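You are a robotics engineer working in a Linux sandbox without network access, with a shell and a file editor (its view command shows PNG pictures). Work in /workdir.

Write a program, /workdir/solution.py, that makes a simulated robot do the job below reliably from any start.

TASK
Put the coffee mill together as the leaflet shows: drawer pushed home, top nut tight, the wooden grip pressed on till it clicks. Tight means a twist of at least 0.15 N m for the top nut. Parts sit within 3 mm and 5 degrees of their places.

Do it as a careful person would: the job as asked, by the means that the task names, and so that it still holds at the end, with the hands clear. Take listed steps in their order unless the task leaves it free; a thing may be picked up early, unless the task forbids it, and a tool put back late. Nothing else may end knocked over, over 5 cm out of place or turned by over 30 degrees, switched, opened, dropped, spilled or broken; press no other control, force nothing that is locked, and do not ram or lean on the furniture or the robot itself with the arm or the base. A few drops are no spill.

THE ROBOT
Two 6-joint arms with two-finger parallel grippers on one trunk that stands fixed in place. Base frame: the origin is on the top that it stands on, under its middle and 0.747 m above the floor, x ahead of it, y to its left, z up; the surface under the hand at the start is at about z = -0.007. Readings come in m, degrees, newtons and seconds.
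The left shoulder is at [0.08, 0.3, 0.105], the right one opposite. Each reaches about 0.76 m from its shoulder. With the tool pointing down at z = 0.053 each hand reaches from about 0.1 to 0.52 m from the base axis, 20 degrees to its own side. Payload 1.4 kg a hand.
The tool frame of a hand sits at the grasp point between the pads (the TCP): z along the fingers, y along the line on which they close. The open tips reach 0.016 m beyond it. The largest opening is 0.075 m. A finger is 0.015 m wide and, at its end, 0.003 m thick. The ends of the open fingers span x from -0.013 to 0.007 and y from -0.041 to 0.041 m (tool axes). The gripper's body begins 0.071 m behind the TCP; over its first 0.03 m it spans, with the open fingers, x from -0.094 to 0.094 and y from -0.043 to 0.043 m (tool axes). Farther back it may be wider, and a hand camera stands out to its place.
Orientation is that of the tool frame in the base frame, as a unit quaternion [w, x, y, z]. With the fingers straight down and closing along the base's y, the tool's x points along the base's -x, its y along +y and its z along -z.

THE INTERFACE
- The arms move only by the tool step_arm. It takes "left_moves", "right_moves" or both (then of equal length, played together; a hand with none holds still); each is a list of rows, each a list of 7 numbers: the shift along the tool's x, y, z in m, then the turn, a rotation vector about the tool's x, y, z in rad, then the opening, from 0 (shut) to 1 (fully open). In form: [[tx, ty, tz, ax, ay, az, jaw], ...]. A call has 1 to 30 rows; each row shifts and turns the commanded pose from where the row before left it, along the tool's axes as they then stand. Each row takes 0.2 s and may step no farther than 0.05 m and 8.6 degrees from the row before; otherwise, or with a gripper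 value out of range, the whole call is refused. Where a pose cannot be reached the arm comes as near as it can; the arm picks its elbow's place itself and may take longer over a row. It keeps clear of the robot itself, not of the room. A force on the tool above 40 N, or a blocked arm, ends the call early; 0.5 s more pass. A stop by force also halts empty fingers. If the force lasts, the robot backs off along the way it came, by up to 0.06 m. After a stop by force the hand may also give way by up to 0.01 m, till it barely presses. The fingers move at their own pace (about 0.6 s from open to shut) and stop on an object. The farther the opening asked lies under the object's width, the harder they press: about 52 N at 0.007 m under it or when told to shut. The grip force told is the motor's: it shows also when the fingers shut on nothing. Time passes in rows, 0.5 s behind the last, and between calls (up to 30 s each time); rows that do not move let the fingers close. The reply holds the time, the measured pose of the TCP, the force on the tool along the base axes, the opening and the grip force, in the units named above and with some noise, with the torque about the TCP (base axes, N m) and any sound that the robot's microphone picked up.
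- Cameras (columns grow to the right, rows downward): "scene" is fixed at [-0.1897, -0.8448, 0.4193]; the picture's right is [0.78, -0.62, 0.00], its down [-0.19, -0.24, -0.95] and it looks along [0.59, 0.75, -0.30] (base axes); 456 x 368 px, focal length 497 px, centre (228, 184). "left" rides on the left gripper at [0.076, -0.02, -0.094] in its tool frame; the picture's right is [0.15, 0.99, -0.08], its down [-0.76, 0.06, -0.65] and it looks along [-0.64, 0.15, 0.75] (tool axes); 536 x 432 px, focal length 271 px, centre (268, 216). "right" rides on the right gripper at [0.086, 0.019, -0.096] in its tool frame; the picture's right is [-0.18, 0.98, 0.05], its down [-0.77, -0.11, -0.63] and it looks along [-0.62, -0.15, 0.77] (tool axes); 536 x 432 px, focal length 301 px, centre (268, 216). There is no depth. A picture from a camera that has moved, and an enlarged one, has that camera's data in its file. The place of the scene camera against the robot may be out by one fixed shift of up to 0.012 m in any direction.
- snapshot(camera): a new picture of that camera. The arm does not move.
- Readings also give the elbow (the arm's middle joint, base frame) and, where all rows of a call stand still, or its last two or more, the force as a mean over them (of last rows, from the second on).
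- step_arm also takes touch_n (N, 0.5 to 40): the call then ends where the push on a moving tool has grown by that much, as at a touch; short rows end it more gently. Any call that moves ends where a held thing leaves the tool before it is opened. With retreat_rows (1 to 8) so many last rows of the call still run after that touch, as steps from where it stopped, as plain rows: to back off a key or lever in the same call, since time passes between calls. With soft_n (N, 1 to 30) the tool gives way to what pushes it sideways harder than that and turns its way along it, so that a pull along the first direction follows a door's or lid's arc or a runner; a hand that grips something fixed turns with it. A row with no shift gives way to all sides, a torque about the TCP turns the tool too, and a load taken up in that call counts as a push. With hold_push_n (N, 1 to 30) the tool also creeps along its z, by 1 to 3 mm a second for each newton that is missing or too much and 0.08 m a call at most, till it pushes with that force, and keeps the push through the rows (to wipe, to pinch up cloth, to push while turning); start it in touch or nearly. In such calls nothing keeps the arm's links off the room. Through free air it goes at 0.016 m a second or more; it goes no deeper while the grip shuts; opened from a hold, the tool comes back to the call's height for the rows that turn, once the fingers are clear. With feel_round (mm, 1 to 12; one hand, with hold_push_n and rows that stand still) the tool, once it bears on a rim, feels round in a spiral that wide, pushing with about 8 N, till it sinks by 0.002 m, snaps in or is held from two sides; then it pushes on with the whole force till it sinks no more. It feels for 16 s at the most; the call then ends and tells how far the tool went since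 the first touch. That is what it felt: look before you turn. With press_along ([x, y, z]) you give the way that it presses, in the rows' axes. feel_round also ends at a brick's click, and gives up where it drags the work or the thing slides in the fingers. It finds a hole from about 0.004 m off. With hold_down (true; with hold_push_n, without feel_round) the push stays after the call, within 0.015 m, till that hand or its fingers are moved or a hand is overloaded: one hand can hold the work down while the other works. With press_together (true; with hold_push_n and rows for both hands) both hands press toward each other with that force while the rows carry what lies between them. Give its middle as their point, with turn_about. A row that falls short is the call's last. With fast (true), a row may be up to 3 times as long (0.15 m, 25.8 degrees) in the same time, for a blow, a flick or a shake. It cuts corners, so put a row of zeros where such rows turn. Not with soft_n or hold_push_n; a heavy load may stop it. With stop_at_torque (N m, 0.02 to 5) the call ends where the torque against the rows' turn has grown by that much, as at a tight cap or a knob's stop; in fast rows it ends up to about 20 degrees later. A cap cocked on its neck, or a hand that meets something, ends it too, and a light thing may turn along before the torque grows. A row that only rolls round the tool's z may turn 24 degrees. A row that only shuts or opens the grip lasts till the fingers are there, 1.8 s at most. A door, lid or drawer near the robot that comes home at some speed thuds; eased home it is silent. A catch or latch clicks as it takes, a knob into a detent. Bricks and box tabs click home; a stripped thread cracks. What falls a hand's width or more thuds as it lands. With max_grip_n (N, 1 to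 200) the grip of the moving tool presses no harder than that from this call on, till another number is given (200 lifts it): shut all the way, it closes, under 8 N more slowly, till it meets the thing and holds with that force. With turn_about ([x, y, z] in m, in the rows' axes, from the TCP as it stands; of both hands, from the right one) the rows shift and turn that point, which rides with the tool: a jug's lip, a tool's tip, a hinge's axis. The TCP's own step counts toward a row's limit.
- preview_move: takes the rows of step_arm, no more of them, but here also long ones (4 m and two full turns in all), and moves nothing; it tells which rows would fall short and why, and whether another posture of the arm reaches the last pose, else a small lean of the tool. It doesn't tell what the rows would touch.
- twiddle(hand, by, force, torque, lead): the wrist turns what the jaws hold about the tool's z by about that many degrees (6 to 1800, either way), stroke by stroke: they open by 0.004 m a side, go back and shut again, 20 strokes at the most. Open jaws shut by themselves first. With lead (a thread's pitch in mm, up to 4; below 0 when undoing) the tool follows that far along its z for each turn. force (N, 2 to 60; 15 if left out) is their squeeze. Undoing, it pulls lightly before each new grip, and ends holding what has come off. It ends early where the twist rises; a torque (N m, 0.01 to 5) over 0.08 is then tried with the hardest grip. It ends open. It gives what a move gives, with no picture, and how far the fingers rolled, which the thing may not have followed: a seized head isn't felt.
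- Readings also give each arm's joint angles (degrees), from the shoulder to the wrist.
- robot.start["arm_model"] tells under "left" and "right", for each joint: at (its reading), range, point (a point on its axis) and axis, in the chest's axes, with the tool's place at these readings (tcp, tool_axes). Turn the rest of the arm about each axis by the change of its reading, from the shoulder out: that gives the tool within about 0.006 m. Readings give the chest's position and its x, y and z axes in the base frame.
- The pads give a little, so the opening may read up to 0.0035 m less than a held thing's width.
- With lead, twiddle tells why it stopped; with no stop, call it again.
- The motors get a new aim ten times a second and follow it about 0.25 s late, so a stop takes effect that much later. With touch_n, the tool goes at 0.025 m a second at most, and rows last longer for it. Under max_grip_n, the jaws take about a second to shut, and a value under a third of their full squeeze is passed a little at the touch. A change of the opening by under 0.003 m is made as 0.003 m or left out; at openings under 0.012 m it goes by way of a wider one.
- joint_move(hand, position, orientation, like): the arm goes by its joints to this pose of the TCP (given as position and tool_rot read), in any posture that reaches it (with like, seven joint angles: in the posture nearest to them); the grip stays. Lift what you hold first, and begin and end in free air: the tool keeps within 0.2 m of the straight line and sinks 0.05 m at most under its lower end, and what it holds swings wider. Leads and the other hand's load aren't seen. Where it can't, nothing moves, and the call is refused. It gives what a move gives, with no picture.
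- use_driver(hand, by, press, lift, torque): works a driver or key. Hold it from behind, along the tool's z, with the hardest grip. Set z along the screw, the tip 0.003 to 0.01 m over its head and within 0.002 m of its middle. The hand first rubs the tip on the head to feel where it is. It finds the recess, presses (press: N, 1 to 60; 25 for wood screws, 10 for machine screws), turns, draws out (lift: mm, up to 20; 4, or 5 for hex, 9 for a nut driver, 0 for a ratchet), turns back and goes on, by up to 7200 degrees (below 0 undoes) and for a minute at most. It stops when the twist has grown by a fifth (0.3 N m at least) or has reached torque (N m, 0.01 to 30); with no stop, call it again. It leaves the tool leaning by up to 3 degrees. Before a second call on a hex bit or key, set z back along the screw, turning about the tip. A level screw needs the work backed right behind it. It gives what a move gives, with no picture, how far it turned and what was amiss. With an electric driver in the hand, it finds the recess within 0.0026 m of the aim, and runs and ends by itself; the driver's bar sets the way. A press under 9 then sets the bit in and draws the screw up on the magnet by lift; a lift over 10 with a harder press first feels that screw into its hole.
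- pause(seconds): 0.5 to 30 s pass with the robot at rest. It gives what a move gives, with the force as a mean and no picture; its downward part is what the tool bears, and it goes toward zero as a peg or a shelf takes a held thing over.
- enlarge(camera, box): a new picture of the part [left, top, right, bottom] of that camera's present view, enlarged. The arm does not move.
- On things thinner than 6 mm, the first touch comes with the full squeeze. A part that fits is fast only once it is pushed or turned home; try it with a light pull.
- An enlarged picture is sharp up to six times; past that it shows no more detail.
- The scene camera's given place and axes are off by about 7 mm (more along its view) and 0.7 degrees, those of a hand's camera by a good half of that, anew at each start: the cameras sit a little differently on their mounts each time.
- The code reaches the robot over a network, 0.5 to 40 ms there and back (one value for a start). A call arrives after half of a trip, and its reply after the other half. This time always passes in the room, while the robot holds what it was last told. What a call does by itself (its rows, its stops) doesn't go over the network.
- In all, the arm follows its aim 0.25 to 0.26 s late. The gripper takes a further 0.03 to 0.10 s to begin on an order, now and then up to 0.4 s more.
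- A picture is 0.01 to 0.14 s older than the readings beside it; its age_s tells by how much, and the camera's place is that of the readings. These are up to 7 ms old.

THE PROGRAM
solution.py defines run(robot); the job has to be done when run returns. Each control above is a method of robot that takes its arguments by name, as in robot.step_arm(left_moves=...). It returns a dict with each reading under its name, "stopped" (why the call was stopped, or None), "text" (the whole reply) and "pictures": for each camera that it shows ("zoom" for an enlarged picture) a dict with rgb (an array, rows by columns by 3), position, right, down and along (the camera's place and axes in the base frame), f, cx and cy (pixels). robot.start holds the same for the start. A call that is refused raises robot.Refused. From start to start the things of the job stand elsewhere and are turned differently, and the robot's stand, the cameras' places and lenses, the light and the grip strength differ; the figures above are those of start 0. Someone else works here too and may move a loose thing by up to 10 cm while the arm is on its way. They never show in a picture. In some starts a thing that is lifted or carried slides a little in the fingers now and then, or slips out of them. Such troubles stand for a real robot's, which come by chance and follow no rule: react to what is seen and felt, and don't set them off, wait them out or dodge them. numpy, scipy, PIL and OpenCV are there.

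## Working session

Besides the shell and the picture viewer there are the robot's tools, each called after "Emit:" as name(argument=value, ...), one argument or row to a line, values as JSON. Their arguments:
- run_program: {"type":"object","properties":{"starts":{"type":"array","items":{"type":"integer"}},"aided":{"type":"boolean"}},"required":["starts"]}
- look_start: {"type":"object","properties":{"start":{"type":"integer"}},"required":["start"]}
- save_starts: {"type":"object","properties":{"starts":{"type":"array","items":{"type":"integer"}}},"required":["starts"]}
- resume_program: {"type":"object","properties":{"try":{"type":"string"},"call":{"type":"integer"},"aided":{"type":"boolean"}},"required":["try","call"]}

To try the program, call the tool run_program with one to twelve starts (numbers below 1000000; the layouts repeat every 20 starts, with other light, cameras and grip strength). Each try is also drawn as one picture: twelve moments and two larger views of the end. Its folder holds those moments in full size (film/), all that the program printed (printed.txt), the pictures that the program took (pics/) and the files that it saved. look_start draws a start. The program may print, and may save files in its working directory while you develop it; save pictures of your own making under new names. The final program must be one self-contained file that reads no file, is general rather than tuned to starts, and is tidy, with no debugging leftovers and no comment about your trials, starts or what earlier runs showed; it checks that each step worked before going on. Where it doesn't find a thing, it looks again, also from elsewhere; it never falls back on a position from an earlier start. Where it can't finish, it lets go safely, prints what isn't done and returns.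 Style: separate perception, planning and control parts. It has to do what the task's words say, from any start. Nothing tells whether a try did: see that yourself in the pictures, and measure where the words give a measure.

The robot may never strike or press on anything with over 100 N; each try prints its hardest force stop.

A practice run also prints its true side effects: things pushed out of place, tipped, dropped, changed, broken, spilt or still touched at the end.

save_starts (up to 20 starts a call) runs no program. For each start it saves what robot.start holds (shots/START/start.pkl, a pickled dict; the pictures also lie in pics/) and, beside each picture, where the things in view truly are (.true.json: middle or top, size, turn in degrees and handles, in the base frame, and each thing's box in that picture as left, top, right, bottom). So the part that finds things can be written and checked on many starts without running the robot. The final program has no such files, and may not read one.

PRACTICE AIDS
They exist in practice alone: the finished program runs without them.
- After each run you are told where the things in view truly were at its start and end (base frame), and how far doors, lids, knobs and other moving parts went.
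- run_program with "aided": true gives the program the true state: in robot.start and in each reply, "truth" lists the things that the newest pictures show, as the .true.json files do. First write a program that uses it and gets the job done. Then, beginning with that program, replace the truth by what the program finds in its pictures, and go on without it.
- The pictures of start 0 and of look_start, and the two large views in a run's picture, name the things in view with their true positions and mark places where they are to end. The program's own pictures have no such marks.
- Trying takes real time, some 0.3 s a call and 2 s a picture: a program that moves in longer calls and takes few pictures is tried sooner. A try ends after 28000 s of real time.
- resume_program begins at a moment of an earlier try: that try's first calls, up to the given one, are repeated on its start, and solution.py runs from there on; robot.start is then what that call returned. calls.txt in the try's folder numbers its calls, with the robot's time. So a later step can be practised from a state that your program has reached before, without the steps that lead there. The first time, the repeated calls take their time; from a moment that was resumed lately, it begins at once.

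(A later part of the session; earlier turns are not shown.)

```bash
cd /workdir && wc -l src/*.py dev/*.py && ls tmp | head -100
```

```text
    18 src/00_head.py
   158 src/10_geometry.py
   187 src/20_solids.py
    46 src/21_shapes.py
    14 src/22_gripper.py
   221 src/30_calibration.py
   201 src/32_fit.py
    36 src/40_scene.py
    29 src/42_tracking.py
   124 src/48_grasps.py
   275 src/50_planning.py
   245 src/60_control.py
   185 src/70_job.py
    35 dev/aid.py
    67 dev/ba0.py
    29 dev/draw.py
    42 dev/ex1.py
    63 dev/ex2.py
    37 dev/ex3.py
    30 dev/ex4.py
    26 dev/ex5.py
    16 dev/ex6.py
    60 dev/harness.py
    43 dev/kin.py
  1774 dev/lib.py
    19 dev/logs.py
     9 dev/t.py
  3989 total
a.py
a1.py
a2.py
b.py
ba_005_start2.pkl
ba_005_start6.pkl
c.py
cal_005_start2.pkl
cal_005_start6.pkl
cal_006_start6.pkl
cal_009_start1.pkl
cal_009_start13.pkl
cal_009_start16.pkl
cal_009_start6.pkl
cal_009_start8.pkl
cal_009_start9.pkl
d.py
dims.py
e.py
f.py
fr.py
fr2.py
fr3.py
g.py
h.py
lay.py
ld.py
lib18.py
m.png
m2.png
mk.py
mont.py
n1.py
n2.py
n3.py
ortho.py
ov.py
p1.py
p2.py
plot.py
scene_1.pkl
scene_13.pkl
scene_16.pkl
scene_6.pkl
scene_8.pkl
scene_9.pkl
scenes0.png
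scenes1.png
sol_a.py
sv.py
sv_0.pkl
sv_1.pkl
sv_10.pkl
sv_11.pkl
sv_12.pkl
sv_13.pkl
sv_14.pkl
sv_15.pkl
sv_16.pkl
sv_17.pkl
sv_18.pkl
sv_19.pkl
sv_2.pkl
sv_3.pkl
sv_4.pkl
sv_5.pkl
sv_6.pkl
sv_7.pkl
sv_8.pkl
sv_9.pkl
sz.py
truths.pkl
```

```bash
cd /workdir && cat src/00_head.py src/10_geometry.py src/20_solids.py src/21_shapes.py
```

```text
"""Assembles the coffee mill with two soft arms and their hand cameras."""

import contextlib
import itertools
from dataclasses import dataclass, field

import cv2
import numpy as np
from numpy.linalg import norm
from scipy import ndimage, sparse
from scipy.sparse.csgraph import connected_components, dijkstra
from scipy.spatial import ConvexHull
from scipy.spatial.distance import cdist
from scipy.spatial.transform import Rotation


class Trouble(Exception):
    """A step can't be done, or didn't work."""
# ---------------------------------------------------------------------------
# Geometry and kinematics
# ---------------------------------------------------------------------------

DEG = np.pi / 180
MM = 1e-3
UP = np.array([0.0, 0.0, 1.0])
SIDES = {"left": 1.0, "right": -1.0}


def turn(axis, angle):
    """Homogeneous rotation(s) about the x (0), y (1) or z (2) axis."""
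    angle = np.asarray(angle, float)
    out = np.zeros(angle.shape + (4, 4))
    i, j = (axis + 1) % 3, (axis + 2) % 3
    out[..., axis, axis] = out[..., 3, 3] = 1
    out[..., i, i] = out[..., j, j] = np.cos(angle)
    out[..., j, i] = np.sin(angle)
    out[..., i, j] = -out[..., j, i]
    return out


def shift(offset):
    """Homogeneous translation(s)."""
    offset = np.asarray(offset, float)
    out = np.broadcast_to(np.eye(4), offset.shape[:-1] + (4, 4)).copy()
    out[..., :3, 3] = offset
    return out


def lifted(pose, height):
    return shift(np.multiply.outer(height, UP)) @ pose


def inverse(pose):
    out = np.zeros_like(pose)
    out[..., :3, :3] = np.swapaxes(pose[..., :3, :3], -1, -2)
    out[..., :3, 3:] = -out[..., :3, :3] @ pose[..., :3, 3:]
    out[..., 3, 3] = 1
    return out


def apply(pose, points):
    """Points (n, 3) or one point, carried by one pose or a stack of poses."""
    points = np.asarray(points, float)
    if points.ndim == 1:
        return pose[..., :3, :3] @ points + pose[..., :3, 3]
    return points @ np.swapaxes(pose[..., :3, :3], -1, -2) + pose[..., None, :3, 3]


def from_twist(twist):
    """Pose from a shift and a rotation vector."""
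    out = shift(twist[:3])
    out[:3, :3] = cv2.Rodrigues(np.array(twist[3:6], float))[0]
    return out


def to_twist(pose):
    return np.r_[pose[:3, 3], Rotation.from_matrix(pose[:3, :3]).as_rotvec()]


def pose_error(pose, goal, point):
    """The shift of a point that rides on a pose, and the turn, that bring the pose to a goal."""
    motion = goal @ inverse(pose)
    return np.r_[apply(motion, point) - point, to_twist(motion)[3:]]


def unit(vector):
    return vector / np.maximum(norm(vector, axis=-1, keepdims=True), 1e-12)


def wrap(angle, period=2 * np.pi):
    return (angle + period / 2) % period - period / 2


def heading(vector):
    return np.arctan2(vector[..., 1], vector[..., 0])


def lean(pose):
    """Angle between a pose's z axis and the vertical."""
    return np.arccos(np.clip(pose[..., 2, 2], -1, 1))


def aligned(pose, axis):
    """The pose turned the shortest way, about its origin, till its z axis is `axis`."""
    cross = np.cross(pose[:3, 2], axis)
    angle = np.arctan2(norm(cross), pose[:3, 2] @ axis)
    out = pose.copy()
    out[:3, :3] = cv2.Rodrigues(unit(cross) * angle)[0] @ pose[:3, :3]
    return out


def between(start, end, count):
    """Poses along the straight way from start (left out) to end."""
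    twist = to_twist(inverse(start) @ end)
    return np.array([start @ from_twist(twist * k / count) for k in range(1, count + 1)])


UPPER_ARM, FOREARM, FOREARM_BEND = 0.264, np.hypot(0.245, 0.06), np.arctan2(0.06, 0.245)
SHOULDER_OFFSET, WRIST_LINK = 0.02, 0.074
WRIST_TO_TCP = np.array([0.044, 0.0, 0.1663])
JOINT_MIN = np.array([-148, -88, 2, -88, -88, -118]) * DEG
JOINT_MAX = np.array([148, 118, 175, 88, 88, 118]) * DEG
ARM_BASES = {side: shift([0.06, 0.3 * sign, 0.105]) for side, sign in SIDES.items()}


def arm_points(q):
    """Shoulder, elbow, forearm end and wrist centre in the arm's own frame, for joint angles (..., 6)."""
    pitch = np.stack([q[..., 1] * 0 + np.pi / 2, q[..., 1], q[..., 1] + q[..., 2] - FOREARM_BEND,
                      q[..., 1:4].sum(-1)], -1)
    lengths = np.array([SHOULDER_OFFSET, UPPER_ARM, FOREARM, WRIST_LINK])
    out, up = np.cumsum(lengths * np.sin(pitch), -1), np.cumsum(lengths * np.cos(pitch), -1)
    return np.stack([out * np.cos(q[..., :1]), out * np.sin(q[..., :1]), up], -1)


def tool_pose(q):
    """Forward kinematics; both arms use the same joint senses here."""
    return (shift(arm_points(q)[..., 3, :]) @ turn(2, q[..., 0]) @ turn(1, q[..., 1:4].sum(-1))
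            @ turn(0, q[..., 4]) @ turn(2, q[..., 5]) @ shift(WRIST_TO_TCP))


def joints_for(pose):
    """Inverse kinematics, elbow up; NaN where the pose is out of reach."""
    wrist = apply(pose, -WRIST_TO_TCP)
    yaw = heading(wrist)
    local = turn(2, -yaw) @ pose
    pitch = np.arctan2(local[..., 0, 2], local[..., 2, 2]) % (2 * np.pi)
    out = np.hypot(wrist[..., 0], wrist[..., 1]) - SHOULDER_OFFSET - WRIST_LINK * np.sin(pitch)
    up = wrist[..., 2] - WRIST_LINK * np.cos(pitch)
    cosine = (out ** 2 + up ** 2 - UPPER_ARM ** 2 - FOREARM ** 2) / (2 * UPPER_ARM * FOREARM)
    bend = np.arccos(np.where(np.abs(cosine) < 0.985, cosine, np.nan))
    shoulder = np.arctan2(out, up) - np.arctan2(FOREARM * np.sin(bend), UPPER_ARM + FOREARM * cosine)
    elbow = bend + FOREARM_BEND
    return np.stack([yaw, shoulder, elbow, pitch - shoulder - elbow,
                     -np.arcsin(np.clip(local[..., 1, 2], -1, 1)),
                     np.arctan2(local[..., 1, 0], local[..., 1, 1])], -1)


def jacobian(q, point):
    """Velocity of a point that rides on the tool, and the tool's spin, per joint."""
    shoulder, elbow, forearm, wrist = arm_points(q)
    frame = turn(2, q[0]) @ turn(1, q[1:4].sum())
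    axes = np.array([UP, frame[:3, 1], frame[:3, 1], frame[:3, 1], frame[:3, 0],
                     (frame @ turn(0, q[4]))[:3, 2]])
    origins = np.array([np.zeros(3), shoulder, elbow, forearm, wrist, wrist])
    return np.vstack([np.cross(axes, point - origins).T, axes.T])


def gravity_torques(q):
    """Rough torque that the arm's own weight puts on each joint."""
    points = arm_points(q)
    middles = (points[1:] + points[:-1]) / 2
    hand = apply(tool_pose(q), [-0.04, 0, -0.11])
    torques = np.zeros(6)
    for last, (point, mass) in enumerate(zip([*middles, points[3], hand], [1.2, 0.9, 0.45, 0.35, 0.7]), 2):
        torques[:last] -= 9.81 * mass * jacobian(q, point)[2, :last]
    return torques
# ---------------------------------------------------------------------------
# Shape models
#
# A solid gives its signed distance and samples of its edges. A sample is a row
# of: point, tangent, the normals of the two faces that meet there, whether the
# edge shows even when it isn't the outline, and its rounding radius.
# ---------------------------------------------------------------------------

def edge_rows(points, tangent, first, second, sharp, rounding=0.0):
    rows = np.zeros((len(points), 14))
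    for at, values in zip((0, 3, 6, 9), (points, tangent, first, second)):
        rows[:, at:at + 3] = values
    rows[:, 12], rows[:, 13] = sharp, rounding
    return rows


def spaced(start, end):
    """Sample points on a line; long lines get them more thinly."""
    count = int(1.1 * (norm(end - start) / MM) ** 0.75 + 0.63)
    return start + np.outer((np.arange(count) + 0.5) / max(count, 1), end - start)


class Convex:
    """The convex hull of some corners (mm), optionally with rounded edges."""

    def __init__(self, corners, rounding=0.0):
        self.corners, self.rounding = np.array(corners, float) * MM, rounding * MM
        hull = ConvexHull(self.corners)
        self.planes = hull.equations[np.unique(hull.equations.round(7) + 0.0, axis=0, return_index=True)[1]]
        touching = np.abs(self.corners @ self.planes[:, :3].T + self.planes[:, 3]) < 1e-7
        rows = []
        for i, j in itertools.combinations(range(len(self.corners)), 2):
            normals = self.planes[touching[i] & touching[j], :3]
            if len(normals) == 2:
                start, end = self.corners[[i, j]]
                rows.append(edge_rows(spaced(start, end), unit(end - start), *normals,
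                                      normals[0] @ normals[1] < 0.8, self.rounding))
        self.edges = np.vstack(rows)

    def distance(self, points):
        return (points @ self.planes[:, :3].T + self.planes[:, 3]).max(-1) - self.rounding


class Block(Convex):
    """A box over three ranges (mm), optionally with a bore along the z axis."""

    def __init__(self, x, y, z, rounding=0.0, bore=0.0):
        ranges = [(min(r) + rounding, max(r) - rounding) for r in (x, y, z)]
        super().__init__(list(itertools.product(*ranges)), rounding)
        self.middle, self.half = self.corners.mean(0), np.ptp(self.corners, axis=0) / 2
        self.bore = bore * MM

    def distance(self, points):
        beyond = np.abs(points - self.middle) - self.half
        signed = norm(np.maximum(beyond, 0), axis=-1) + np.minimum(beyond.max(-1), 0) - self.rounding
        return np.maximum(signed, self.bore - np.hypot(points[..., 0], points[..., 1])) if self.bore else signed


class Lathe:
    """A turned solid; its profile of (radius, height) in mm runs counter-clockwise."""
    FACETS = 72

    def __init__(self, profile, at=(0, 0, 0), tip=0.0, slot=None):
        self.profile = np.array(profile, float) * MM
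        self.frame = shift(np.array(at) * MM) @ turn(0, tip)
        self.slot = slot
        self.steps = np.roll(self.profile, -1, 0) - self.profile
        normals = unit(self.steps)[:, ::-1] * [1, -1]
        rows = []
        for k, (corner, step) in enumerate(zip(self.profile, self.steps)):
            if corner[0] > 0:
                count = 4 * int(4.3 * (corner[0] / MM) ** 0.5)
                angles = (np.arange(count) + 0.5) * 2 * np.pi / count
                rows.append(edge_rows(self.spin(corner, angles), self.spin((1, 0), angles + np.pi / 2),
                                      self.spin(normals[k - 1], angles), self.spin(normals[k], angles),
                                      normals[k - 1] @ normals[k] < 0.8))
            angles, half = np.arange(self.FACETS) * 2 * np.pi / self.FACETS, np.pi / self.FACETS
            for point in spaced(corner, corner + step):
                if point[0] > 0 and abs(normals[k, 0]) > 0.1:
                    rows.append(edge_rows(self.spin(point, angles), self.spin(unit(step), angles),
                                          self.spin(normals[k], angles - half),
                                          self.spin(normals[k], angles + half), False))
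        self.edges = moved_edges(self.frame, np.vstack(rows))
        if slot:
            self.edges = self.edges[np.abs(self.edges[:, 1]) > slot * MM]

    @staticmethod
    def spin(point, angles):
        return np.c_[point[0] * np.cos(angles), point[0] * np.sin(angles), np.full(len(angles), point[1])]

    def distance(self, points):
        local = (points - self.frame[:3, 3]) @ self.frame[:3, :3]
        r = np.hypot(local[..., 0], local[..., 1])[..., None] - self.profile[:, 0]
        z = local[..., 2:] - self.profile[:, 1]
        dr, dz = self.steps.T
        along = np.clip((r * dr + z * dz) / (dr ** 2 + dz ** 2), 0, 1)
        on_axis = (self.profile[:, 0] == 0) & (dr == 0)
        size = np.sqrt(((r - along * dr) ** 2 + (z - along * dz) ** 2 + on_axis).min(-1))
        crossings = ((z >= 0) != (z >= dz)) & ((z * dr - r * dz) * dz > 0)
        signed = np.where(crossings.sum(-1) % 2, -size, size)
        return np.maximum(signed, self.slot * MM - np.abs(local[..., 1])) if self.slot else signed


def moved_edges(pose, edges):
    out = edges.copy()
    out[:, :12] = (edges[:, :12].reshape(-1, 3) @ pose[:3, :3].T).reshape(-1, 12)
    out[:, :3] += pose[:3, 3]
    return out


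def prism(outline_, heights):
    return Convex([(x, y, z) for x, y in outline_ for z in heights])


def hexagon(across, heights):
    """Corners of a hexagon with flats toward +x and -x, at each of the heights."""
    angles = (np.arange(6) + 0.5) * np.pi / 3
    return [(across / 3 ** 0.5 * np.cos(a), across / 3 ** 0.5 * np.sin(a), z) for z in heights for a in angles]


class Shape:
    """A union of solids."""

    def __init__(self, *solids):
        self.solids = solids
        kept = []
        for solid in solids:
            edges = solid.edges
            probe = edges[:, :3] + unit(edges[:, 6:9] + edges[:, 9:12]) * (edges[:, 13:] + 0.3 * MM)
            exposed = np.ones(len(edges), bool)
            for other in solids:
                if other is not solid:
                    exposed &= other.distance(probe) > 0.27 * MM
            kept.append(edges[exposed])
        self.edges = np.vstack(kept)
        self.low = (self.edges[:, :3] - self.edges[:, 13:]).min(0)
        self.high = (self.edges[:, :3] + self.edges[:, 13:]).max(0)
        surface = self.edges[:, :3] + self.edges[:, 13:] * unit(self.edges[:, 6:9] + self.edges[:, 9:12])
        self.skin, apart = np.zeros((60, 3)), norm(surface, axis=1)
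        for k in range(len(self.skin)):
            self.skin[k] = surface[apart.argmax()]
            apart = np.minimum(apart if k else np.inf, norm(surface - self.skin[k], axis=1))

    def distance(self, points):
        return np.min([solid.distance(points) for solid in self.solids], axis=0)


@dataclass(eq=False)
class Body:
    """A shape at some pose and scale."""
    shape: Shape
    pose: np.ndarray
    scale: float = 1.0

    def at(self, pose):
        return Body(self.shape, pose, self.scale)

    def point(self, local_mm):
        return apply(self.pose, np.array(local_mm, float) * MM * self.scale)

    def skin(self):
        """Points spread evenly over the body."""
        return apply(self.pose, self.shape.skin * self.scale)

    def corners(self):
        return apply(self.pose, np.array(list(itertools.product(*zip(self.shape.low, self.shape.high)))) * self.scale)

    def distance(self, points):
        return self.shape.distance((points - self.pose[:3, 3]) @ self.pose[:3, :3] / self.scale) * self.scale

    def hides(self, points, eye):
        """Which of the points this body hides from the eye."""
        start = apply(inverse(self.pose), points) / self.scale
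        way = apply(inverse(self.pose), eye) / self.scale - start
        length, way = norm(way, axis=1), unit(way) + 1e-12
        low, high = (self.shape.low - start) / way, (self.shape.high - start) / way
        gone = np.maximum(np.minimum(low, high).max(1), 0)
        end = np.minimum(np.maximum(low, high).min(1), length)
        hidden, live = np.zeros(len(points), bool), np.flatnonzero(gone < end)
        for count in range(45):
            if not len(live):
                break
            free = self.shape.distance(start[live] + gone[live, None] * way[live])
            hidden[live] = free < 0
            gone[live] += np.maximum(free, (0.6 + 0.08 * count) * MM)
            live = live[(free >= 0) & (gone[live] < end[live])]
        return hidden
SHAPES = {
    "mill": Shape(
        Block((-62.7, 62.7), (-54, 62.7), (3.5, 13), 2.5),
        *(Lathe([(0, 0), (7, 0), (7, 3.5), (0, 3.5)], (x, y, 0)) for x in (-47, 47) for y in (-42, 47)),
        Block((-60.8, 60.8), (-60.8, 60.8), (79, 90), 2.5, bore=31),
        Block((-53, -29.5), (-53, 53), (13, 79)),
        Block((29.5, 53), (-53, 53), (13, 79)),
        Block((-29.5, 29.5), (-53, -44), (49, 79)),
        Block((-29.5, 29.5), (44, 53), (13, 79)),
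        Lathe([(16, 79), (32, 79), (32, 90), (29.3, 90), (29.3, 101), (27.4, 103), (22.1, 103), (21, 101.9),
               (21, 90), (16, 90)], slot=4.5),
        Block((-29.5, 29.5), (-8, 8), (58, 68), bore=5.5),
        Lathe([(3.9, 58), (7, 58), (7, 68), (3.9, 68)])),
    "drawer": Shape(
        Block((-28.5, 28.5), (0, 7.3), (0, 34.7)),
        *(prism([(23.8 * side, 7.3), (28.3 * side, 7.3), (28.3 * side, 91), (26.3 * side, 96.8),
                 (23.8 * side, 96.8)], (0, 32.8)) for side in (1, -1)),
        Block((-23.8, 23.8), (92.1, 96.8), (0, 31)),
        Block((-23.8, 23.8), (7.3, 92.1), (0, 3.8)),
        Lathe([(0, 0), (3.2, 0), (3.2, 5), (7.4, 9.6), (7.4, 14.4), (4.5, 17.4), (0, 17.4)], (0, 0, 18.5), np.pi / 2)),
    "holder": Shape(Block((-28.6, 28.6), (-28.6, 28.6), (0, 24.7), 1.5)),
    "shaft": Shape(
        Lathe([(0, 0), (3, 0), (3, 20.7), (13.2, 20.7), (13.2, 24), (5.6, 47.6), (4.8, 47.6), (4.8, 118.5),
               (0, 118.5)]),
        Convex(hexagon(7.6, (118.5, 127.4)) + hexagon(5.5, (129.9,))),
        Lathe([(0, 129.9), (2.9, 129.9), (2.9, 138.4), (1.9, 140), (0, 140)])),
    "ring": Shape(
        Lathe([(15, 0), (20.6, 0), (20.6, 21), (17.6, 21), (12.9, 2.6)]),
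        Block((20, 27.5), (-2.6, 2.6), (3, 11)),
        Block((-27.5, -20), (-2.6, 2.6), (3, 11))),
    "hopper": Shape(
        Lathe([(30.3, 0), (33.7, 0), (33.7, 22.7), (39.1, 33), (42, 46), (42.9, 61), (40.8, 61), (40, 46), (37.1, 34),
               (30.3, 23)]),
        Lathe([(5.4, 39), (9.9, 39), (9.9, 50), (5.4, 50)])),
    "lid": Shape(Lathe([(5.5, 5.8), (37, 5.8), (37, 0), (39.5, 0), (39.5, 5.8), (43.7, 5.8), (43.7, 8.7), (11.4, 8.7),
                        (11.4, 22), (5.5, 22)])),
    "collar": Shape(Lathe([(5.2, 0), (14, 0), (14, 10.7), (6.3, 10.7), (5.2, 9.6)])),
    "crank": Shape(
        Lathe([(4.2, 0), (10.5, 0), (10.5, 11.2), (4.2, 11.2)]),
        Block((9, 74), (-5.5, 5.5), (0.3, 7.3), 0.8),
        Lathe([(0, 0), (8.3, 0), (8.3, 8.1), (2.9, 8.1), (2.9, 25.7), (1.8, 27.5), (0, 27.5)], (80.2, 0, 0))),
    "nut": Shape(Lathe([(0, 0), (8, 0), (8, 4.6), (11.7, 4.6), (11.7, 15.8), (10.1, 18.1), (0, 18.1)])),
    "grip": Shape(Lathe([(0, 0), (8.5, 0), (8.1, 6), (11.5, 14), (12.9, 19.5), (13, 26), (10.2, 31.5), (5.2, 34.4),
                         (0, 34.4)])),
}
ROUND = ("hopper", "lid", "collar", "nut")  # parts that look the same from every side
```

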